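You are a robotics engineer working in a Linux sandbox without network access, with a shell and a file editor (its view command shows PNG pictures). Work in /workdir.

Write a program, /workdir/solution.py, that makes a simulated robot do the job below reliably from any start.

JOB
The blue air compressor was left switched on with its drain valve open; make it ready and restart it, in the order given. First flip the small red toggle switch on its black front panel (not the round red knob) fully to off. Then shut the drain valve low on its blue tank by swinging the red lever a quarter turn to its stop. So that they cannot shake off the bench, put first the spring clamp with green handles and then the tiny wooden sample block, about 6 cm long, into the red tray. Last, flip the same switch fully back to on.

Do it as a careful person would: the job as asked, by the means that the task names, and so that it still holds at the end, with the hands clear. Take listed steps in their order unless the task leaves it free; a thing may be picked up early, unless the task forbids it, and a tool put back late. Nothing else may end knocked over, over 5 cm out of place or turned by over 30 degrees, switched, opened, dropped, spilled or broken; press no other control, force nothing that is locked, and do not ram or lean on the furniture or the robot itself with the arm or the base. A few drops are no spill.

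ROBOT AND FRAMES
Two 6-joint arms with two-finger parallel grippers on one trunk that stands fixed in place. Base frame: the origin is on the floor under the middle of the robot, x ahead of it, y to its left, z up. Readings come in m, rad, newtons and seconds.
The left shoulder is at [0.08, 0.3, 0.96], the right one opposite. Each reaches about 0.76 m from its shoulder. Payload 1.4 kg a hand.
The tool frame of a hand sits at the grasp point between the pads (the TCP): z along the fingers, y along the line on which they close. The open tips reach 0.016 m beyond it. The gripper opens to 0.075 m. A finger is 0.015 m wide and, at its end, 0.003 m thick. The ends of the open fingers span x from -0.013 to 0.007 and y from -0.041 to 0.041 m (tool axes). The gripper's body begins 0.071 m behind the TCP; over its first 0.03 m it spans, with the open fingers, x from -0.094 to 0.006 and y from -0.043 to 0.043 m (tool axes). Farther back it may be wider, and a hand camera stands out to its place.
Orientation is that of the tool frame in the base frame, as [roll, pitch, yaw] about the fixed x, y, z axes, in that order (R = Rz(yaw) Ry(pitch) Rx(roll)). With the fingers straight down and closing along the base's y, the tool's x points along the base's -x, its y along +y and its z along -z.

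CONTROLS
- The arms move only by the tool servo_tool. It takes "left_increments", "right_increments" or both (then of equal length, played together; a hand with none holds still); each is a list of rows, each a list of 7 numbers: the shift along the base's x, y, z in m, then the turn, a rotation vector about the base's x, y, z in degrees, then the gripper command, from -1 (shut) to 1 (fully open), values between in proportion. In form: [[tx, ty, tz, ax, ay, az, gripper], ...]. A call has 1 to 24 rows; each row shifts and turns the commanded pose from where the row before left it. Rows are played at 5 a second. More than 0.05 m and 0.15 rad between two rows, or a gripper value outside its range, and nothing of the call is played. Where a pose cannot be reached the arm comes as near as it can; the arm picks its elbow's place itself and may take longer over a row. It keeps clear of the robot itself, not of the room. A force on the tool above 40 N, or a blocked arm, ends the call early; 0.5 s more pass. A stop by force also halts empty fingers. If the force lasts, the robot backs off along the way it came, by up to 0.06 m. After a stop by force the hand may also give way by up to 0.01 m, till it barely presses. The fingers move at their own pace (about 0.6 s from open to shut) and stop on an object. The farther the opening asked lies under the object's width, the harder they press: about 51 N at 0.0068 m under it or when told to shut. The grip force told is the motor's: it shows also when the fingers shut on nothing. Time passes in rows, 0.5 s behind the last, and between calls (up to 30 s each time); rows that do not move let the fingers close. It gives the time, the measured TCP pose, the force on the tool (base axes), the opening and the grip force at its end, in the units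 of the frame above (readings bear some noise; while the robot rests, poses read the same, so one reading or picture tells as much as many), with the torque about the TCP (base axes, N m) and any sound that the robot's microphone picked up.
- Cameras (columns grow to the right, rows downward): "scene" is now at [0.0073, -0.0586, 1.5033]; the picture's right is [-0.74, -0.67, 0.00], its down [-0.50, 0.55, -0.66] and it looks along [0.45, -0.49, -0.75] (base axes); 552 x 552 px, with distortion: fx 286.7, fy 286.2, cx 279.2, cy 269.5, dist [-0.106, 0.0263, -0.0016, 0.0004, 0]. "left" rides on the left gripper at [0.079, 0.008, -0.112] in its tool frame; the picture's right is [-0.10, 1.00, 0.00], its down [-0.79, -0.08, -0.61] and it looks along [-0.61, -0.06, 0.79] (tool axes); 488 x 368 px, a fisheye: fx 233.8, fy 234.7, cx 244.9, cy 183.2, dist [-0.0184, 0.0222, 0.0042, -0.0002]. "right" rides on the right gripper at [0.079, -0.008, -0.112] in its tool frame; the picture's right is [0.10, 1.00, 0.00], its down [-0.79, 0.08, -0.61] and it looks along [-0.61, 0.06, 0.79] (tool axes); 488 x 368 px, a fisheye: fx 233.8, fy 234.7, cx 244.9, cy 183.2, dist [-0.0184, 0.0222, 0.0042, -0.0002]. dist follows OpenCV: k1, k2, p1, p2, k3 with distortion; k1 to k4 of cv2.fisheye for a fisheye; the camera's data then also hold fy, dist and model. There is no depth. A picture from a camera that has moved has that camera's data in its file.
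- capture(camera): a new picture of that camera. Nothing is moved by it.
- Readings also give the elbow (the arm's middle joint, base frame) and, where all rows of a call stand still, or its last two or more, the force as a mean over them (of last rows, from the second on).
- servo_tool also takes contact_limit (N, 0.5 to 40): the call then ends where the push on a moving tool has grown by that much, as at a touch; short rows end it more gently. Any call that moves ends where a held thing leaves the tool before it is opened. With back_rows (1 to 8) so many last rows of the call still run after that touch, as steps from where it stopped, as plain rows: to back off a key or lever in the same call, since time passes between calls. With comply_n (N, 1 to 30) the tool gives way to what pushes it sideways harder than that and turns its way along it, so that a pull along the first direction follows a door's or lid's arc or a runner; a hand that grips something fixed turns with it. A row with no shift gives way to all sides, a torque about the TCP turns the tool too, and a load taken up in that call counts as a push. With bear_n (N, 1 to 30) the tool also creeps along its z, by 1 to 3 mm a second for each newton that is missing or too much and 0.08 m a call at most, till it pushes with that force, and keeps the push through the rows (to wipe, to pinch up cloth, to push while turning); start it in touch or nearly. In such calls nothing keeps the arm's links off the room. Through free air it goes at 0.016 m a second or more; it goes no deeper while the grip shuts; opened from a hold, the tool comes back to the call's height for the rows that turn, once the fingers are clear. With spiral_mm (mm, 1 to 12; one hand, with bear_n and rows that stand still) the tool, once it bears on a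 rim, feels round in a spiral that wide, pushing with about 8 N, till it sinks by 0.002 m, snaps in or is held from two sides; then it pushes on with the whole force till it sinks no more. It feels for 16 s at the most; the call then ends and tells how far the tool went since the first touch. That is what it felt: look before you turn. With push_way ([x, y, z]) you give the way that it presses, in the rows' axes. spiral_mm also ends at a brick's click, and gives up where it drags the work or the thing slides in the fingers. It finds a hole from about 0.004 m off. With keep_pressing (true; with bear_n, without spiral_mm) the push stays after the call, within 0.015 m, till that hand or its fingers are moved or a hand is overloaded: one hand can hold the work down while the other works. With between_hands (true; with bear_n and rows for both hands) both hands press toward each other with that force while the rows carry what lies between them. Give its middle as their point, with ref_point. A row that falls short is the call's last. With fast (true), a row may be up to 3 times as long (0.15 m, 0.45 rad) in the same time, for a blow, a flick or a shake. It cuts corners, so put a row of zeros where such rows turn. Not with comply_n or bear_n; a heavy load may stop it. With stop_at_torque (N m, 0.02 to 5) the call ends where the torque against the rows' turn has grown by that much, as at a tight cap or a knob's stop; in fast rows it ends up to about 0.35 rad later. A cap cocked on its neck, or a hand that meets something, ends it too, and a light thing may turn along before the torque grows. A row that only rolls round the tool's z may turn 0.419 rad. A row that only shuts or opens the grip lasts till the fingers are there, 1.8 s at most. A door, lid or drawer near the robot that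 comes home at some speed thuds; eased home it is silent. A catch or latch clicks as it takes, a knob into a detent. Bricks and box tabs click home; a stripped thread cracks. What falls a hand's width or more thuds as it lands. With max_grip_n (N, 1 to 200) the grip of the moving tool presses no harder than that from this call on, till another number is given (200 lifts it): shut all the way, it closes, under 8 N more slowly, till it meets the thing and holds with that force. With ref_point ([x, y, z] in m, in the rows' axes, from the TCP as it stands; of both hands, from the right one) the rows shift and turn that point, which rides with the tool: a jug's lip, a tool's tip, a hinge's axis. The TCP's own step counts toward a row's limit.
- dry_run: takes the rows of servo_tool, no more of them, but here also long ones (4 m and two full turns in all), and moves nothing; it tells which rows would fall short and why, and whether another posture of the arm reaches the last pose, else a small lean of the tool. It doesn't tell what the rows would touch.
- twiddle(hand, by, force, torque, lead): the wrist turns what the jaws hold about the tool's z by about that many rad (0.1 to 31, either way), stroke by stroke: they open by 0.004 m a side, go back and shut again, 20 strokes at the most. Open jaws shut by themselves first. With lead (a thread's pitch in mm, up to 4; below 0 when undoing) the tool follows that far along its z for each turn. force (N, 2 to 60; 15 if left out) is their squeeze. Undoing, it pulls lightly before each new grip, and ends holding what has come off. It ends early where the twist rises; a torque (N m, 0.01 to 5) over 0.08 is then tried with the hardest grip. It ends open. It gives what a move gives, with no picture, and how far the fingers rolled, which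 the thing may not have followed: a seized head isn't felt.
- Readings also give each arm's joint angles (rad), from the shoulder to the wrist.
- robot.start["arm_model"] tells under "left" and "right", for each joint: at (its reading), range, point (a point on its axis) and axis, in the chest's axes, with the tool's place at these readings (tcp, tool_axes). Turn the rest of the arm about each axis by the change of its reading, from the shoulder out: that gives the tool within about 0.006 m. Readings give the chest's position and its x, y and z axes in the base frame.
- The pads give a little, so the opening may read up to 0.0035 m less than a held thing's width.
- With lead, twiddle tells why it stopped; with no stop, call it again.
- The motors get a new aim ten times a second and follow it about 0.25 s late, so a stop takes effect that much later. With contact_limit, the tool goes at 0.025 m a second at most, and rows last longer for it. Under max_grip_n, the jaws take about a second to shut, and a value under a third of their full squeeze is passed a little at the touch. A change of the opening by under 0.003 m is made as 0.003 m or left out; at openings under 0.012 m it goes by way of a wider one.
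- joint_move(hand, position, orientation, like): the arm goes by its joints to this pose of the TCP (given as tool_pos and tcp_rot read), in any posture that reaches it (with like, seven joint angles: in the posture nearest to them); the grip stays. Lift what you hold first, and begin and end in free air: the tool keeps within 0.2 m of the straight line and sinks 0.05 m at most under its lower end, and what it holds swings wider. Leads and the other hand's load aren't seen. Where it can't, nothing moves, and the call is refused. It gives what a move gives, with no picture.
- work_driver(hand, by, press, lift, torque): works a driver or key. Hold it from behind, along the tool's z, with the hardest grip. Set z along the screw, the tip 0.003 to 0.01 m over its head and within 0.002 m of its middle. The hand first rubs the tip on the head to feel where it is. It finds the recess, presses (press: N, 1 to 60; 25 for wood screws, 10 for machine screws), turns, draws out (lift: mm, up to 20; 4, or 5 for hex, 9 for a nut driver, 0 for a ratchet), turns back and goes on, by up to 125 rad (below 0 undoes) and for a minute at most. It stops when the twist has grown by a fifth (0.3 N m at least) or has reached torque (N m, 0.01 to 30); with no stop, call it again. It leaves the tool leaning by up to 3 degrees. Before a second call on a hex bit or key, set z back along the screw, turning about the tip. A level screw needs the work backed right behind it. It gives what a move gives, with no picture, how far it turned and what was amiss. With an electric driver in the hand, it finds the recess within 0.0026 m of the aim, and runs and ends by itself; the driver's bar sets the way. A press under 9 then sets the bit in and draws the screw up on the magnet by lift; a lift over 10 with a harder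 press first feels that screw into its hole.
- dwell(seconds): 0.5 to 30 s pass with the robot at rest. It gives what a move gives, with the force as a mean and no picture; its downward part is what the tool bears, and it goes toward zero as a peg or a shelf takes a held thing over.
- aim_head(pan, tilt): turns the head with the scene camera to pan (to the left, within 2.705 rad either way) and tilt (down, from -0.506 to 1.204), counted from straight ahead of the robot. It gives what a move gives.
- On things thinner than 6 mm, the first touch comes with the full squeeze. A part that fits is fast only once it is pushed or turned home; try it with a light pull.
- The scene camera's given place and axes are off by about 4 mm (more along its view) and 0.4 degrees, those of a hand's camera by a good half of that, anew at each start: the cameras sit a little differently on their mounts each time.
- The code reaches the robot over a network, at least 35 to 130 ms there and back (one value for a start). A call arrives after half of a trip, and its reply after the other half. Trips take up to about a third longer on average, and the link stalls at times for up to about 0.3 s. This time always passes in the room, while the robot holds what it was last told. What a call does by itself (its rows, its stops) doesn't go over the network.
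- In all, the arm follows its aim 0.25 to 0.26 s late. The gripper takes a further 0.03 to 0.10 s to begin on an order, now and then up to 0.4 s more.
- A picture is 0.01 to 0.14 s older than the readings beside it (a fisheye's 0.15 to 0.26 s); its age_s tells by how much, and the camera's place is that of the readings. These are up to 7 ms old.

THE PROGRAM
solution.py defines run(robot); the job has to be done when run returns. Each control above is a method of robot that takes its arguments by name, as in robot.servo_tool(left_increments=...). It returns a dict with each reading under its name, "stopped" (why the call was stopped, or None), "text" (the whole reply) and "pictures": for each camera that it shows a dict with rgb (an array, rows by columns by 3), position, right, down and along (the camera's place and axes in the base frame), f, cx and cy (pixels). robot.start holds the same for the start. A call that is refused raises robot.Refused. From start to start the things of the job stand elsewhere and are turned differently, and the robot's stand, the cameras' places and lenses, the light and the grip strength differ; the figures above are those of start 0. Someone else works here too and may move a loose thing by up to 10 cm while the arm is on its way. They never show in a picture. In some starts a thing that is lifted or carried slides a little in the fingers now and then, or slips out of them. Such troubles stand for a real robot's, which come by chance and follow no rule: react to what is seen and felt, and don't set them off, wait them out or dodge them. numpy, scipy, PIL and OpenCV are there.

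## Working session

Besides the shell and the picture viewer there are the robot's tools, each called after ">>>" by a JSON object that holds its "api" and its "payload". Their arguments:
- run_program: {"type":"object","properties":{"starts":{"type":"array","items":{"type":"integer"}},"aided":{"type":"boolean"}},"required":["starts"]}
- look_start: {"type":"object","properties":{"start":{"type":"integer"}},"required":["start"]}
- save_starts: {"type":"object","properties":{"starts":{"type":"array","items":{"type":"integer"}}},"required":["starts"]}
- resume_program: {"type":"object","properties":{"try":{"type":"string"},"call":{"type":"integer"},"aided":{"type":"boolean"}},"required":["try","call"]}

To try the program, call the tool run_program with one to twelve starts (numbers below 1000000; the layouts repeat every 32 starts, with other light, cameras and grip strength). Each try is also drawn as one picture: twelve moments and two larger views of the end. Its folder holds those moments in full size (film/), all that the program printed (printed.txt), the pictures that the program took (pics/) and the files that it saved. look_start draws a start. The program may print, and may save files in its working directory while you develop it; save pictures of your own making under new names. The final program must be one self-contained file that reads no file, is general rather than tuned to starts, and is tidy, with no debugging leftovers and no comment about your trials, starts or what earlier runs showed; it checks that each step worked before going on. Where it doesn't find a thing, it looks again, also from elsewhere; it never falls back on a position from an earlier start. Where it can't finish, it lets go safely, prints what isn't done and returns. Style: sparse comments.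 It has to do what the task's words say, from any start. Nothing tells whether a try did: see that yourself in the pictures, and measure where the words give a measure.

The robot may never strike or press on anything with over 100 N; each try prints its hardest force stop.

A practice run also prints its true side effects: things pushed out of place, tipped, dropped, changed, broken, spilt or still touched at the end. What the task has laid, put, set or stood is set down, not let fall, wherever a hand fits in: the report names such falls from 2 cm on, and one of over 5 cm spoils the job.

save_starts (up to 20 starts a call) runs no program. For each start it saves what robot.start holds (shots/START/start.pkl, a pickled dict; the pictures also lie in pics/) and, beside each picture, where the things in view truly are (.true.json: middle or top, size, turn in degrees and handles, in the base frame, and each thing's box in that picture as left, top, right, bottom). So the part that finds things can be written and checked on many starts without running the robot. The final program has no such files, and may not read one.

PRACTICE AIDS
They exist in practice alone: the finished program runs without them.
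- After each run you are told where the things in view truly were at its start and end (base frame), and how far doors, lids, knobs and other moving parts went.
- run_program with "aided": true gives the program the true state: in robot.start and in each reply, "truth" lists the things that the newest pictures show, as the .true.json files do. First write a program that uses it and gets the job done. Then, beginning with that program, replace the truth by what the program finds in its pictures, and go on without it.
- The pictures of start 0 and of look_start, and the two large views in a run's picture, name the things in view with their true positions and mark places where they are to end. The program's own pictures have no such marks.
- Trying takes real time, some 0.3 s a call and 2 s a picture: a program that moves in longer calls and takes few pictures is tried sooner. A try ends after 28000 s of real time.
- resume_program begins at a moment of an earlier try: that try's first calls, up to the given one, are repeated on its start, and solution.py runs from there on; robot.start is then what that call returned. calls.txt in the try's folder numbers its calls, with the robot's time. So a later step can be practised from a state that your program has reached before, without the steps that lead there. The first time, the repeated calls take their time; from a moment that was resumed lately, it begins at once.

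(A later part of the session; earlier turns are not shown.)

```bash
cd /workdir && wc -l dev/parts/* && cat dev/parts/80_carry.py
```

```text
   16 dev/parts/00_head.py
   75 dev/parts/10_kin.py
  135 dev/parts/20_shapes.py
  317 dev/parts/30_vision.py
   80 dev/parts/40_room.py
  248 dev/parts/50_arm.py
  268 dev/parts/60_world.py
  157 dev/parts/70_controls.py
  350 dev/parts/80_carry.py
   28 dev/parts/90_run.py
 1674 total


# Carrying: arm, hold and resting place are chosen together by what they cost in clearance and reach.

RELEASE = 0.014


class Hold(NamedTuple):
    """A hand's pose in the frame of the thing that it takes."""
    p: np.ndarray
    R: np.ndarray
    opening: float

    def at(self, pose, floor=0.0):
        turn = rot(2, pose[..., 2])
        return apply(turn, self.p) + pose * [1, 1, 0] + (BENCH + floor) * UP, turn @ self.R

    def on(self, form):
        tip = form.tip or (0, 0, 0)
        return Hold(tipping(tip) @ self.p + tip[2] * UP, tipping(tip) @ self.R, self.opening)


class Way(NamedTuple):
    """A way to hold a thing, the fingers leaning about the line on which they close. It is set down with a sideways tilt."""
    arm: Arm
    thing: Thing
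    grip: Grip
    heading: float
    lean: float
    tilt: float

    def hold(self, margin=RELEASE, tilt=None):
        opening = min(self.grip.width + margin, 0.074)
        R = rot(2, self.heading) @ rot(0, self.tilt if tilt is None else tilt) @ rot(1, self.lean) @ np.diag([-1.0, 1.0, -1.0])
        p = -R @ [-0.002, 0, 0.008]
        p[2] = -0.007 - (box((-0.01, 0.007), (-opening / 2, opening / 2), TIP[2:]) @ R[2]).min()
        return Hold(p + self.grip.middle, R, opening)

    def fits(self):
        """Whether the hand keeps clear of those parts of the thing that it does not take."""
        def gap(margin, part):
            hold = self.hold(margin, 0.0)
            return clearance(carried(hand_points(hold.opening)[part], hold.p, hold.R), self.thing.shape)
        return gap(0.028, 1) > 0.008 and gap(0.028, 0) > 0.003 and gap(0.004, 0) > -0.002

    def strain(self, world, hold, poses, floor=0.0, leeway=0.0):
        """How awkward it is to come down on the thing at these poses."""
        q, spare = self.arm.solve(*hold.at(poses, floor))
        cost, fine = np.full(len(q), np.inf), spare > 0.04
        if fine.any():
            column = self.arm.raised(q[fine, None], np.array([0, 0.025, 0.06, HOVER]))
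            fingers, rest, height = np.min(self.arm.gaps(column, hold.opening, world.poses, [self.thing.name]), -1)
            fingers, rest = fingers + leeway, rest + leeway
            cost[fine] = np.where((fingers > 0.001) & (rest > 0.005) & (height > 0.012), 0, np.inf)
            cost[fine] += 3 * short(fingers, 0.015) + 3 * short(rest, 0.028) + 8 * short(rest, 0.017)
            cost[fine] += short(height, 0.04) + short(spare[fine], 0.25) + 2 * self.arm.shunned(q[fine])
        return cost

    def joints(self, world, hold, pose, height=0.0):
        return self.arm.raised(self.arm.solve(*hold.at(pose, world.floor(pose)))[0], height)

    def holding(self):
        return self.arm.width > 0.003 and abs(self.arm.width + 0.002 - self.grip.width) < 0.008

    def dislike(self):
        """Upright fingers are best, and a camera low over the bench sees little."""
        hold = self.hold()
        camera = hold.p + hold.R @ self.arm.camera.p
        return self.grip.dislike + self.lean ** 2 + 3 * abs(self.tilt) + 6 * short(camera[2], 0.09)

    def pick(self, world):
        """The cost and the hold for taking the thing where it lies; after setbacks, less clearance will do."""
        pose, leeway, options = world.poses[self.thing.name], 0.002 * min(world.setbacks, 2), []
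        for margin, tilt in itertools.product((0.028, 0.016), [tilt for tilt in self.grip.tilts if tilt * self.tilt >= 0]):
            hold = self.hold(margin, tilt).on(world.forms[self.thing.name])
            away = np.abs(self.joints(world, hold, pose, HOVER) - self.arm.q).max()
            cost = 3 * abs(tilt) + self.dislike() + 2 * short(hold.opening - self.grip.width, 0.028) + 0.25 * min(away, 0.8)
            options.append((cost + self.strain(world, hold, pose[None], world.floor(pose), leeway)[0], hold))
        return min(options, key=lambda option: option[0])

    def landings(self, world, poses, costs):
        """The most promising of these resting places, no two nearly the same, with their full costs."""
        hold = self.hold()
        p, R = hold.at(poses)
        spare = self.arm.solve(p, R)[1]
        fine = np.flatnonzero((spare > 0.04) & np.isfinite(costs))
        gap = distance(carried(np.vstack(hand_points(hold.opening))[::3], p[fine], R[fine]), world.poses,
                       [self.thing.name, 'compressor']).min(1)
        guess = (costs + short(spare, 0.25))[fine] + 4 * short(gap, 0.02)
        order = fine[distinct(poses[fine], np.where(gap > 0, guess, np.inf), 60)]
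        return poses[order], costs[order] + self.strain(world, hold, poses[order])


def distinct(poses, costs, count):
    """Indices of the cheapest poses, of those that are nearly the same only one."""
    order = np.argsort(costs)[:np.isfinite(costs).sum()]
    first = np.unique(np.round(poses[order] / [0.02, 0.02, 0.6]), axis=0, return_index=True)[1]
    return order[np.sort(first)[:count]]


def ways(world, thing):
    options = [Way(arm, thing, grip, grip.heading + flip, lean * DEG, 0.0)
               for arm, grip, flip, lean in itertools.product(world.arms, thing.grips, (0, np.pi), range(-48, 49, 8))]
    return [way._replace(tilt=tilt) for way in options if way.fits() for tilt in (way.grip.tilts if thing is CLAMP else [0.0])]


def footprints(world, thing, places, step):
    """Poses of a thing at these places, how far each is from other things, and the points that it covers."""
    tray = world.poses['tray']
    poses = np.array([(*place, tray[2] + yaw) for place in places for yaw in np.arange(0, 2 * np.pi, step)])
    corners = np.unique(np.vstack([np.vstack([c, (c + c.mean(0)) / 2]) for _, c in thing.shape]) * [1, 1, 0], axis=0)
    points = carried(corners + (BENCH + 0.01) * UP, poses * [1, 1, 0], rot(2, poses[:, 2]))
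    return poses, distance(points, world.poses, [thing.name]).min(1), points


def tightness(gap):
    return 8 * short(gap, 0.022) + 10 * short(gap, 0.012)


def tray_places(world, thing):
    tray = world.poses['tray']
    poses, gap, points = footprints(world, thing, grid(0.1, 0.0075) @ rot(2, tray[2])[:2, :2].T + tray[:2], 15 * DEG)
    keep = world.in_tray(points).all(1) & (gap > 0.003)
    poses, costs = poses[keep], tightness(gap[keep])
    if thing.name == 'clamp':  # it has to leave room for the block
        following = world.forms.get('block', FORMS['block'][0])
        free, wanted, worth = tray_places(world, following), [], []
        for way in ways(world, following._replace(grips=following.grips[:2])):
            places, prices = way.landings(world, *free)
            wanted.append(places * [1, 1, 0] + np.outer(places[:, 2] % np.pi, UP))
            worth.append(prices + (min(way.pick(world)[0], 2.5) if 'block' in world.poses else 0))
        wanted, worth = np.vstack(wanted), np.concatenate(worth)
        best = distinct(wanted, worth, 400)
        points = carried(lattice(following.shape[0][1] * [1, 1, 0.5]) + BENCH * UP, wanted[best] * [1, 1, 0], rot(2, wanted[best, 2]))
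        costs += [np.min(worth[best] + tightness(distance(points, {'clamp': pose}).min(1)), initial=15) for pose in poses]
    return poses, costs


def plan_carry(world, name, may_relay):
    """The way to hold a thing, and a place on the bench if it first has to be put nearer."""
    thing = world.forms[name].level()
    free, options = tray_places(world, thing), ways(world, thing)
    taking = np.array([way.pick(world)[0] for way in options])
    laying = np.array([way.landings(world, *free)[1].min(initial=np.inf) for way in options])
    if laying.min() == np.inf and name == 'block' and 'clamp' in world.poses:
        return plan_carry(world, 'clamp', False)  # to make room
    k = (taking + laying).argmin()
    best = taking[k] + laying[k], k, None
    if may_relay and best[0] > laying.min() + 3:
        area = placed(box(np.arange(-0.36, -0.17, 0.02), np.arange(-0.17, 0.08, 0.024), (0,)), world.poses['compressor'])
        poses, gap, points = footprints(world, thing, area[:, :2], 20 * DEG)
        gap = np.minimum(gap, world.from_edge(points).min(1) - 0.01)
        keep = (gap > 0.025) & ~world.in_tray(points).any(1)
        poses = poses[keep]
        rest = laying + [way.dislike() for way in options]
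        onward = np.min([options[j].strain(world, options[j].hold(0.028, 0.0), poses) + rest[j]
                         for j in rest.argsort()[:12]], 0) + short(gap[keep], 0.05) + 2
        for k in taking.argsort()[:12]:
            places, costs = options[k].landings(world, poses, onward)
            if taking[k] + costs.min(initial=np.inf) < best[0]:
                best = taking[k] + costs.min(), k, places[costs.argmin()]
    cost, k, relay = best
    if cost == np.inf:
        world.confirm(name)
        raise Trouble('the %s is out of reach' % name)
    trace('carry', name, options[k].arm.side, 'cost %.2f pick %.2f lay %.2f (best %.2f) lean %.0f tilt %.0f width %.3f ' % (cost, taking[k], laying[k], laying.min(), options[k].lean / DEG, options[k].tilt / DEG, options[k].grip.width), 'RELAY' * (relay is not None))  # dev
    return options[k], relay


def differs(a, b):
    return np.hypot(*(a - b)[:2]) > 0.015 or abs(wrap(a[2] - b[2])) > 0.15


def take(world, way):
    """Comes down on a thing, looking at it from two heights, and lifts it. False if it has to be planned anew."""
    arm, name = way.arm, way.thing.name
    world.employ(arm)
    limit, near, misses = way.pick(world)[0] + 1.5 + world.setbacks, False, 0
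    for _ in range(7):
        (cost, hold), form, before = way.pick(world), world.forms[name], world.poses[name]
        if cost > limit or form.level() is not way.thing:
            return False
        arm.set_grip(hold.opening)
        if near:
            arm.travel(way.joints(world, hold, before, 0.04), world.poses, within=0.004)
        else:
            arm.travel(arm.vantage(way.joints(world, hold, before), at_pose(form.shape, before), world.poses), world.poses)
        seen = world.look_down(arm, world.looks_of(name), before)
        if not seen and not near:
            world.confirm(name)
            return False
        misses, same = misses + (not seen), not differs(before, world.poses[name])
        if near and same and (seen or misses > 1):
            break
        near = seen and same
    else:
        return False
    (cost, hold), form = way.pick(world), world.forms[name]
    if cost > limit or form.level() is not way.thing:
        return False
    pose = world.poses.pop(name)
    world.handled.add(name)
    world.laid.discard(name)
    arm.set_grip(hold.opening)
    above, spare = arm.solve(*hold.at(pose, world.floor(pose) + 0.025))
    arm.go(above if spare > 0.06 else way.joints(world, hold, pose, 0.025), within=0.002)
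    if descend(arm, way.joints(world, hold, pose), 0.012):
        arm.go(way.joints(world, hold, pose), step=0.012, within=0.002)
        arm.play([arm.read])
        arm.open_to(0.0, max_grip_n=200)
    trace('gripped', name, 'tilt %.0f' % (np.arcsin(hold.R[2, 1]) / DEG), arm.width, np.round((arm.pose()[0] - hold.at(pose)[0]) * 1000), arm.force)  # dev
    if not way.holding():
        arm.open_to(hold.opening)
        arm.go(arm.raised(arm.q, HOVER))
        raise Trouble('the fingers missed the %s' % name)
    arm.load, arm.origin = [(corners - hold.p) @ hold.R for _, corners in form.shape], arm.q
    arm.go(arm.raised(arm.q, HOVER), step=0.02)
    trace('lifted', name, arm.width)  # dev
    if not way.holding():
        raise Trouble('the %s slipped' % name)
    return True


def descend(arm, q, slack):
    """Lowers a hand gently. False if it comes to rest on something on the way."""
    return arm.go(q, step=0.015) and arm.pose()[0][2] < arm.chain.fk(q)[0][2] + slack


def berth(world, way, like=None):
    """The best pose in the tray for the held thing: of equal ones that most like a former choice, and none that failed."""
    poses, costs = way.landings(world, *tray_places(world, way.thing))
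    if costs.min(initial=np.inf) == np.inf:
        raise Trouble('no room for the %s in the tray' % way.thing.name)

    def apart(pose):
        return np.linalg.norm((poses - pose)[:, :2], axis=1) + 0.1 * np.abs(wrap(poses[:, 2] - pose[2]))
    costs += sum(5 * short(apart(pose), 0.05) for pose in world.failed[way.thing.name])
    costs += 0 if like is None else 3 * apart(like)
    trace('berth', np.round(poses[costs.argmin()] - world.poses['tray'], 3), '%.2f' % costs.min())  # dev
    return poses[costs.argmin()]


def approach(world, way):
    """Brings the held thing over the tray, and settles on a pose there by a look from the hand."""
    arm, pose = way.arm, berth(world, way)
    for _ in range(3):
        tray, before = world.poses['tray'], pose
        arm.travel(arm.vantage(way.joints(world, way.hold(), pose), at_pose(TRAY.shape, tray), world.poses), world.poses)
        seen = world.look_down(arm, [TRAY], tray)
        if not seen and not world.spot(world.overview(tray[:2]), [TRAY], 0.6):
            raise Trouble('the tray is not where it was')
        if way.thing.name == 'block' and 'clamp' in world.poses:
            world.look_down(arm, [world.forms['clamp']], world.poses['clamp'], 0.03)
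        pose = berth(world, way, pose)
        if seen and not differs(tray, world.poses['tray']) and abs(wrap(pose[2] - before[2])) < 0.6:
            break
    return pose


def lay(world, way, relay):
    """Sets the held thing down in the tray or at the relay place, and looks where it has come to lie."""
    arm, hold, name = way.arm, way.hold(), way.thing.name
    pose = approach(world, way) if relay is None else relay
    arm.travel(way.joints(world, hold, pose, 0.08), world.poses, within=0.003)
    if not way.holding():
        raise Trouble('the %s slipped' % name)
    above, down = (way.joints(world, hold, pose, height) for height in (0.025, -0.005))
    slack = min(0.018 + 0.004 * len(world.failed[name]), 0.03)
    if not (descend(arm, above, slack) and arm.go(above, within=0.003) and descend(arm, down, slack + 0.005)):
        trace('NOT DOWN', np.round((arm.pose()[0] - hold.at(pose, world.floor(pose))[0]) * 1000), arm.force)  # dev
        arm.go(arm.raised(arm.q, 0.06), step=0.02)
        world.failed[name].append(pose)
        raise Trouble('the %s did not get down' % name)
    trace('down', arm.width, np.round((arm.pose()[0] - hold.at(pose, world.floor(pose))[0]) * 1000), arm.force)  # dev
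    arm.open_to(hold.opening)
    arm.load, down = [], arm.q
    world.laid.add(name)
    world.forms[name] = way.thing
    arm.go(arm.raised(down, 0.08), step=0.02)
    arm.travel(arm.vantage(down, at_pose(way.thing.shape, pose), world.poses), world.poses)
    if not world.look_down(arm, world.looks_of(name), pose):
        world.look_over(name, pose)
    if world.forms[name].tip:
        world.failed[name].append(pose)


def let_go(world):
    """Whatever still hangs in a hand is set down where it was taken."""
    for arm in world.arms:
        if arm.load and arm.width > 0.003:
            arm.travel(arm.raised(arm.origin, HOVER), world.poses)
            arm.go(arm.raised(arm.origin, 0.025), arm.origin, step=0.015, within=0.003)
            arm.open_to(min(arm.width + RELEASE, 0.075))
            arm.go(arm.raised(arm.q, HOVER))
        arm.load = []


def locate(world, name):
    """Finds a thing with the head camera, else with the hand cameras from all over the work place."""
    world.employ(None)
    world.poses.pop(name, None)
    for turn in (0.0, 0.35, -0.35):
        world.employ(None)
        view = world.overview(rot(2, turn)[:2, :2] @ world.centre)
        world.get_bearings(view)
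        for other in FORMS.keys() - {name}:
            world.spot(view, world.looks_of(other), 0.8)
        if world.spot(view, world.looks_of(name), min(0.62 + 0.06 * len(world.refuted), 0.8), world.refuted):
            if not world.in_tray(world.poses[name]) or world.confirm(name):
                return
    places = list(placed(box((-0.32, -0.16), (0.0, -0.19, 0.19), (0,)), world.poses['compressor']))
    places.insert(0 if name in world.handled else len(places), world.poses['tray'])
    world.hunch = False
    if not any(world.look_over(name, pose) for pose in [np.r_[place[:2], 0.0] for place in places] + world.refuted):
        world.handled.add(name)
        raise Trouble('the %s was not found' % name)


def stowed(world, name):
    """Whether a thing has been set down in the tray, not fallen into it, and lies there without leaning."""
    if name not in world.poses:
        locate(world, name)
    corners = placed(world.forms[name].corners(), world.poses[name])
    if world.mended[name] > 5:  # it cannot be taken up again, and has to stay as it is
        return world.in_tray(corners.mean(0))
    return name in world.laid and not world.forms[name].tip and world.in_tray(corners, 0.01).all()


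def put_in_tray(world, *names):
    """Sees to it that these things lie in the tray, one after the other."""
    world.refuted, relays = [], 0
    locate(world, names[-1])
    for _ in range(14):
        name = next((name for name in names if not stowed(world, name)), None)
        if name is None:
            if names[-1] not in world.laid:
                print('The %s fell into the tray and could not be taken up again' % names[-1])
            return
        world.mended[name] += world.in_tray(world.poses[name])
        try:
            way, relay = plan_carry(world, name, relays < 2)
            if take(world, way):
                lay(world, way, relay)
                relays, world.setbacks = relays + (relay is not None), 0
                continue
        except Trouble as trouble:
            print('Trying again:', trouble)
        world.setbacks += 1
        let_go(world)
    raise Trouble('the %s did not get into the tray' % names[-1])
```

```bash
cd /workdir && cat dev/parts/50_arm.py dev/parts/10_kin.py dev/parts/00_head.py
```

```text
class Trouble(Exception):
    """A step cannot be done."""


class Arm:
    """One arm. `read` holds its joint readings; `error`, which the hand camera measures, makes them true."""

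    FRICTION = np.array([4, 14, 8, 6, 5, 3]) * 1e-3
    STIFFNESS = np.array([80, 80, 80, 10, 10, 10])
    DOUBT = np.array([12, 15, 20, 45, 35, 35]) * 1e-3

    def __init__(self, world, robot, side):
        self.world, self.robot, self.side, self.sign = world, robot, side, 1 if side == 'left' else -1
        self.chain = Chain(robot.start['arm_model'][side], np.array(robot.start['chest position']))
        self.error, self.grip = np.zeros(6), 1.0
        self.load, self.origin = [], None  # the parts of a held thing in the tool frame, and where it was taken
        self.note(robot.start)
        self.aim, self.adrift = self.read.copy(), False
        self.stalls = []  # postures that it did not get to
        self.drag = np.array([-self.FRICTION, self.FRICTION])  # how far each joint trails its aim, either way
        view, (p, R) = View(robot.start['pictures'][side]), self.pose()
        self.camera = view.moved(R.T @ (view.p - p), R.T @ view.R)

    def note(self, reply):
        R = Rotation.from_euler('xyz', reply[self.side + '_tcp_rot']).as_matrix()
        self.read = self.chain.ik(np.array(reply[self.side + '_tool_pos']), R)[0]
        self.width, self.reply = reply[self.side + '_width'], reply
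        self.force = np.array(reply[self.side + '_ft_force'])  # dev

    @property
    def q(self):
        return self.read + self.error

    def pose(self):
        return self.chain.fk(self.q)

    def solve(self, p, R):
        """Joint angles for poses, the elbow never quite straight, and the angle that is left to the nearest joint limit."""
        q, beyond = self.chain.ik(p, R)
        # The straighter the elbow, the earlier the wrist may meet its stop.
        high = self.chain.high - 0.03 / np.maximum(q[..., 2:3], 0.2) * np.eye(6)[3]
        spare = np.minimum(q - self.error - self.chain.low - [0, 0, 0.25, 0, 0, 0], high - q + self.error)
        q = q + np.maximum(0.2 - q[..., 2:3], 0) * [0, -0.5, 1, -0.5, 0, 0]
        return q, np.where(beyond > 0, -1.0, spare.min(-1))

    def raised(self, q, height):
        """The shoulder alone lifts the hand: nearly straight up, and within reach from any posture."""
        radius = np.linalg.norm((self.chain.fk(q)[0] - self.chain.base)[..., :2], axis=-1) - self.chain.links[0]
        return q - (height / radius)[..., None] * np.eye(6)[1]

    def shunned(self, q):
        """How much like those that it did not get to these postures are, at whatever height."""
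        return sum(short(np.abs(np.delete(q - stall, 1, -1)).max(-1), 0.4) for stall in self.stalls)

    def gaps(self, q, opening, poses, without=()):
        """Clearance of the fingers with the space between them, that of the rest, and the height of all but the tips."""
        p, R = self.chain.fk(q)
        fingers, rest, roots = hand_points(opening)
        between = box((0,), np.linspace(0.004 - opening / 2, opening / 2 - 0.004, 11), (0.012,))
        fingers, between, roots, rest = (carried(points, p, R) for points in (np.vstack([fingers, *self.load]), between, roots, rest))
        joints = self.chain.joints(q)
        links = np.stack([joints[..., 1, :] * (1 - t) + joints[..., 2, :] * t for t in (0.0, 0.4, 0.7, 1.0)] +
                         [joints[..., 3, :] + 0.01 * UP], -2)
        gap = [distance(points, poses, without).min(-1) for points in (fingers, between, roots, rest, links)]
        return (np.min([gap[0], gap[1] - 0.004, gap[2] - 0.003], 0), np.minimum(gap[3], gap[4] - LINK_RADIUS),
                np.concatenate([roots[..., 2], rest[..., 2], links[..., 2] - LINK_RADIUS], -1).min(-1) - BENCH)

    def between(self, knots, step):
        """Joint angles along a path, the TCP going about `step` from one to the next."""
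        out = [knots[0]]
        for a, b in zip(knots[:-1], knots[1:]):
            p, R = self.chain.fk(np.linspace(a, b, 9))
            turns = Rotation.from_matrix(R[1:] @ np.swapaxes(R[:-1], 1, 2)).magnitude()
            length = 8 * max(np.linalg.norm(np.diff(p, axis=0), axis=1).max(), 0.3 * turns.max())
            out += list(np.linspace(a, b, int(length / step) + 2)[1:])
        return np.array(out)

    def play(self, aims, step=0.035, **options):
        """Leads the motors' aim through these readings. False if the robot stopped on the way or cut the aim short."""
        aims = np.clip(aims, self.chain.low + [0.01, 0.01, 0.15, 0.01, 0.01, 0.01], self.chain.high - 0.01)
        p, R = self.chain.fk(self.between([self.aim, *aims], step))
        turns = Rotation.from_matrix(R[1:] @ np.swapaxes(R[:-1], 1, 2)).as_rotvec(degrees=True)
        rows = np.c_[np.diff(p, axis=0), turns, np.full(len(turns), self.grip)]
        for part in np.array_split(rows, (len(rows) + 23) // 24):
            reply = self.robot.servo_tool(**{self.side + '_increments': part.tolist()}, **options)
            self.note(reply)
            if reply['stopped'] or 'out of reach' in reply['text']:
                for arm in self.world.arms:
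                    arm.aim, arm.adrift = arm.read.copy(), True
                trace('STOPPED', reply['stopped'])  # dev
                return False
        self.aim = aims[-1]
        return True

    def off(self, reading):
        """How far the hand is from where it would be at these readings: shift and turn."""
        p, R = self.chain.fk(np.array([self.read, reading]))
        return np.array([np.linalg.norm(p[0] - p[1]), Rotation.from_matrix(R[0] @ R[1].T).magnitude()])

    def go(self, *path, step=0.035, within=None):
        """Moves through true joint angles, each aimed ahead by what friction holds it back. False if it is blocked."""
        path = np.array(path) - self.error
        for _ in range(5 if within else 1):
            start, lead, aims = self.read, self.aim - self.read, []
            for a, b in zip([start, *path], path):
                lead = np.select([b - a > 0.002, b - a < -0.002],
                                 [np.maximum(lead, self.drag[1]), np.minimum(lead, self.drag[0])], lead)
                aims += [a + lead, b + lead]
            if not self.play(aims, step):
                return False
            lag, moved = self.aim - self.read, self.read - start
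            trace('  go', self.side[0], _, np.round((self.chain.fk(self.read)[0] - self.chain.fk(path[-1])[0]) * 1000, 1), '%.1f deg' % (self.off(path[-1])[1] / DEG), 'moved', np.round(moved * 1000), 'lag', np.round(lag * 1000), level=2)  # dev
            if (self.off(self.aim) > (0.04, 0.09)).any():
                trace('BLOCKED')  # dev
                self.play([self.read])
                self.adrift = True
                return False
            if len(path) == 1 and np.abs(moved).max() < 0.4:
                self.drag += 0.5 * (np.clip(lag, -0.04, 0.04) - self.drag) * (np.outer([-1, 1], moved) > 0.003)
            if within and (self.off(path[-1]) < (within, 12 * within)).all():
                break
            path = path[-1:]
        return True

    def press(self, force):
        """Pushes with the fingertips by setting each joint's aim off as far as its stiffness asks."""
        p, R = self.chain.fk(self.read + np.vstack([np.zeros(6), 1e-5 * np.eye(6)]))
        tips = p + R @ TIP
        self.play([self.read + (tips[1:] - tips[0]) / 1e-5 @ force / self.STIFFNESS], step=0.02)

    def recover(self):
        """After a stop the motors' aim is not known; a move by the joints, in free air, sets it anew."""
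        if self.adrift:
            keys = {'position': '_tool_pos', 'orientation': '_tcp_rot', 'like': '_joint angles'}
            try:
                reply = self.robot.joint_move(hand=self.side, **{k: self.reply[self.side + v] for k, v in keys.items()})
            except self.robot.Refused:
                return
            self.aim, self.adrift = self.read.copy(), False
            self.note(reply)

    def close_in(self, way):
        """Goes forward to way(0) in stages, which makes up errors without any joint turning back."""
        p, R = self.chain.fk(way(0.0))
        if not (self.go(way(0.025)) and self.go(way(0.02), within=0.003) and self.go(way(0.015), way(0.0), step=0.005)):
            return False
        # What then lacks in depth is hardly made up, for the tips may be touching.
        lacking = max((p - self.pose()[0]) @ R[:, 2] - 0.002, 0)
        return lacking < 0.007 and self.go(self.solve(p - lacking * R[:, 2], R)[0], within=0.004)

    def draw_back(self, way):
        p, R = self.pose()
        self.go(self.solve(p - way * R[:, 2], R)[0], step=0.008)

    def set_grip(self, width):
        self.grip = float(np.clip(2 * width / 0.075 - 1, -1, 1))

    def open_to(self, width, **options):
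        self.set_grip(width)
        self.play([self.aim], **options)

    def travel(self, goal, poses, within=None):
        """Goes to `goal` over the things on the bench, raising both ends of the way as much as is needed."""
        self.recover()
        start, routes = self.q, []
        for up, down in itertools.product((0.0, 0.05, 0.12, 0.22), repeat=2):
            a, b = self.raised(start, up), self.raised(goal, down)
            for fold in (0.0, 0.5):
                middle = (a + b) / 2 + fold * np.array([0, -1.0, 0.8, 0, 0, 0])
                knots = [start] + [a] * (up > 0) + [middle] * (fold > 0) + [b] * (down > 0) + [goal]
                if (np.array(knots[1:-1]).reshape(-1, 6) > self.chain.high - 0.03).any():
                    continue
                q = self.between(knots, 0.02)
                fingers, rest, height = self.gaps(q, self.width, poses)
                p, R = self.chain.fk(q)
                tips = carried(np.vstack([TIP, *self.load]), p, R)[..., 2].min(-1) - BENCH
                away = np.minimum(*(np.linalg.norm((p - end)[:, :2], axis=1) for end in p[[0, -1]]))
                gap = np.minimum(np.minimum(fingers, rest), np.where(away > 0.03, np.minimum(tips, height) - CLUTTER, 1))
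                cost = short(gap, 0.045).sum() + 0.004 * len(q)
                if self.load:  # what slips out of the fingers has to stay on the bench
                    cost += (short(self.world.from_edge(p), 0.14) * np.maximum(tips, 0) / 0.03).sum()
                routes.append((cost, gap.min() - min(gap[0], gap[-1], 0.02), knots))
        _, margin, knots = min(routes, key=lambda route: route[0] + 100 * (route[1] < -0.008))
        trace(' travel', self.side, len(knots), 'cost %.2f margin %.3f' % (_, margin), level=2)  # dev
        if margin < -0.008:
            raise Trouble('no free way for the %s arm' % self.side)
        if not self.go(*knots[1:], within=within):
            if self.load and self.width < 0.003:
                raise Trouble('the %s hand lost what it held' % self.side)
            self.stalls.append(goal)
            raise Trouble('the %s arm was stopped on its way' % self.side)

    def views(self, view):
        """A picture of the hand camera as a function that gives its View for any joint angles."""
        view = view.moved(self.camera.p, self.camera.R).without(hand_parts(self.width)[:3] + self.load, 4)

        def at(q):
            p, R = self.chain.fk(q)
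            return view.moved(p + R @ view.p, R @ view.R)
        return at

    def look(self):
        """A new picture, as a function that gives its View for any joint error."""
        self.note(self.robot.dwell(seconds=0.5))
        at, read = self.views(View(self.robot.capture(camera=self.side)['pictures'][self.side])), self.read
        return lambda error: at(read + error)

    def measured(self, views, marks):
        """The joint error with which shapes of known place fit a picture best."""
        fits = [refine(lambda x: (views(x), marks), guess, self.error, self.DOUBT, (20, 14, 10, 6, 4, 3))
                for guess in (self.error, align(views, self.error, self.DOUBT, marks))]
        return max(fits, key=lambda x: np.dot(*match(views(x), marks)) - 0.02 * (((x - self.error) / self.DOUBT) ** 2).sum())

    def vantage(self, q, shape, poses):
        """Joint angles that hover near `q` and bring as much of a shape into sight as can be."""
        (p, R), at = self.chain.fk(q), self.views(self.camera)
        shift, height = np.array(list(itertools.product((-0.03, 0.0, 0.03, 0.06, 0.09), (HOVER, HOVER + 0.03)))).T
        q, spare = self.solve(p + np.outer(shift, R[:, 0] * [1, 1, 0]) / np.hypot(*R[:2, 0]), R)
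        q = self.raised(q, height)
        fingers, rest, height_of_rest = self.gaps(q, 0.075, poses)
        sight = [np.mean([match(view.moved(view.p + [*off, 0], view.R), shape)[1] for off in grid(0.02, 0.02)[::2]])
                 for view in map(at, q)]
        cost = 2 * height + np.abs(shift) / 2 + 2 * short(np.minimum(fingers, rest), 0.035) + (spare < 0.04) * 10
        return q[(cost + short(height_of_rest, CLUTTER) - sight).argmin()]

    def lookout(self, place, poses):
        """The cost and the joint angles for seeing all round a place from as steeply above as can be."""
        heading = np.arctan2(*(place - self.chain.base[:2])[::-1])
        slant, yaw, pitch, roll = DEG * np.array(list(itertools.product(
            range(0, 41, 10), range(-40, 41, 20), range(30, 91, 10), range(-110, 111, 55)))).T
        R = tool_rot(heading + yaw, pitch, roll)
        p = np.r_[place, BENCH] + 0.27 * (rot(2, heading) @ rot(1, -slant))[..., 2] - R @ self.camera.p
        q, spare = self.solve(p, R)
        view, around = self.camera.without(hand_parts(self.width)[:3], 4), grid(0.13, 0.065) + place
        hidden = sample(view.hidden.astype(np.float32), view.project((np.c_[around, np.full(25, BENCH)] - p[:, None]) @ R), 1.0)
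        cost = 3 * hidden.mean(1) + slant + 0.1 * np.abs(q - self.q).max(1) + self.shunned(q) + 10 * (spare < 0.05)
        best = np.argsort(cost)[:80]
        cost = cost[best] + 10 * short(np.min(self.gaps(q[best], self.width, poses), 0), 0.04)
        return cost.min(), q[best[cost.argmin()]]

    def hidden_in(self, view):
        joints = self.chain.joints(self.q)
        cube = box(*[(-0.034, 0.034)] * 3) @ rot(2, self.q[0]).T
        links = np.vstack([np.linspace(a, b, 6) for a, b in zip(joints[:-1], joints[1:])])[:, None] + cube
        parts = [*links, *(carried(part, *self.pose()) for part in hand_parts(self.width))]
        return view.without([part for part in parts if ((part - view.p) @ view.R[:, 2]).min() > 0.05], 4)
def rot(axis, angle):
    """Rotation matrices about a base axis (0, 1, 2) for an array of angles."""
    angle = np.asarray(angle, float)
    c, s = np.cos(angle), np.sin(angle)
    i, j = (axis + 1) % 3, (axis + 2) % 3
    R = np.zeros(angle.shape + (3, 3))
    R[..., axis, axis] = 1
    R[..., i, i], R[..., i, j], R[..., j, i], R[..., j, j] = c, -s, s, c
    return R


def apply(R, v):
    return np.einsum('...ij,...j->...i', R, v)


def wrap(a, period=2 * np.pi):
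    return (a + period / 2) % period - period / 2


LEVEL = rot(1, np.pi / 2)


def tool_rot(yaw, pitch, roll=0.0):
    """Fingers along `yaw`, `pitch` below the horizon; at roll 0 the camera is under them."""
    return rot(2, yaw) @ rot(1, pitch) @ LEVEL @ rot(2, roll)


class Chain:
    """Closed-form kinematics. Angles: pan, shoulder, elbow, wrist pitch, wrist yaw, roll."""

    def __init__(self, model, chest):
        moving = [i for i, (lo, hi) in enumerate(model['range']) if hi > lo]
        point = np.array(model['point'])[moving] + chest
        axis = np.array(model['axis'])[moving]
        tcp, R = np.array(model['tcp']) + chest, np.array(model['tool_axes']).T
        wrist = point[5] + axis[5] * ((point[4] - point[5]) @ axis[5])
        self.base = np.r_[point[0, :2], point[1, 2]]
        self.links = np.linalg.norm(np.diff([self.base, *point[1:4], wrist], axis=0), axis=1)
        self.offset = R.T @ (tcp - wrist)
        q = self.ik(tcp, R)[0]
        side = rot(2, q[0])[:, 1]
        own = [UP, side, side, side, (rot(2, q[0]) @ rot(1, q[1:4].sum()))[:, 0], R[:, 2]]
        sign = np.sign((axis * own).sum(1))
        span = np.array(model['range'])[moving] - np.array(model['at'])[moving][:, None]
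        self.low, self.high = np.sort(q[:, None] + sign[:, None] * span, axis=1).T
        self.low[2] = 0.0

    def ik(self, p, R):
        """Joint angles, and how far the pose lies beyond the stretched arm."""
        a1, a2, a3, a4 = self.links
        w = p - apply(R, self.offset) - self.base
        pan = np.arctan2(w[..., 1], w[..., 0])
        M = rot(2, -pan) @ R
        lean = np.arctan2(M[..., 0, 2], M[..., 2, 2]) % (2 * np.pi)
        yaw = -np.arcsin(np.clip(M[..., 1, 2], -1, 1))
        roll = np.arctan2(M[..., 1, 0], M[..., 1, 1])
        r = np.hypot(w[..., 0], w[..., 1]) - a1 - a4 * np.sin(lean)
        h = w[..., 2] - a4 * np.cos(lean)
        d = np.hypot(r, h)
        elbow = np.arccos(np.clip((d * d - a2 * a2 - a3 * a3) / (2 * a2 * a3), -1, 1))
        shoulder = np.arctan2(r, h) - np.arctan2(a3 * np.sin(elbow), a2 + a3 * np.cos(elbow))
        return np.stack([pan, shoulder, elbow, lean - shoulder - elbow, yaw, roll], -1), d - a2 - a3

    def joints(self, q):
        """Places of shoulder, elbow and the two wrist joints."""
        lean = np.cumsum(q[..., 1:4], -1)
        r = self.links[0] + np.cumsum(self.links[1:] * np.sin(lean), -1)
        h = np.cumsum(self.links[1:] * np.cos(lean), -1)
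        r = np.concatenate([np.full_like(r[..., :1], self.links[0]), r], -1)
        h = np.concatenate([np.zeros_like(h[..., :1]), h], -1)
        return self.base + np.stack([r * np.cos(q[..., :1]), r * np.sin(q[..., :1]), h], -1)

    def fk(self, q):
        R = rot(2, q[..., 0]) @ rot(1, q[..., 1:4].sum(-1)) @ rot(0, q[..., 4]) @ rot(2, q[..., 5])
        return self.joints(q)[..., 3, :] + apply(R, self.offset), R
"""Switch the compressor off, shut its drain valve, clear clamp and block into the tray, switch it on."""
import copy
import itertools
from typing import NamedTuple

import cv2
import numpy as np
from scipy.optimize import least_squares
from scipy.spatial import ConvexHull
from scipy.spatial.transform import Rotation

UP = np.array([0.0, 0.0, 1.0])
DEG = np.pi / 180
BENCH = 0.88
```

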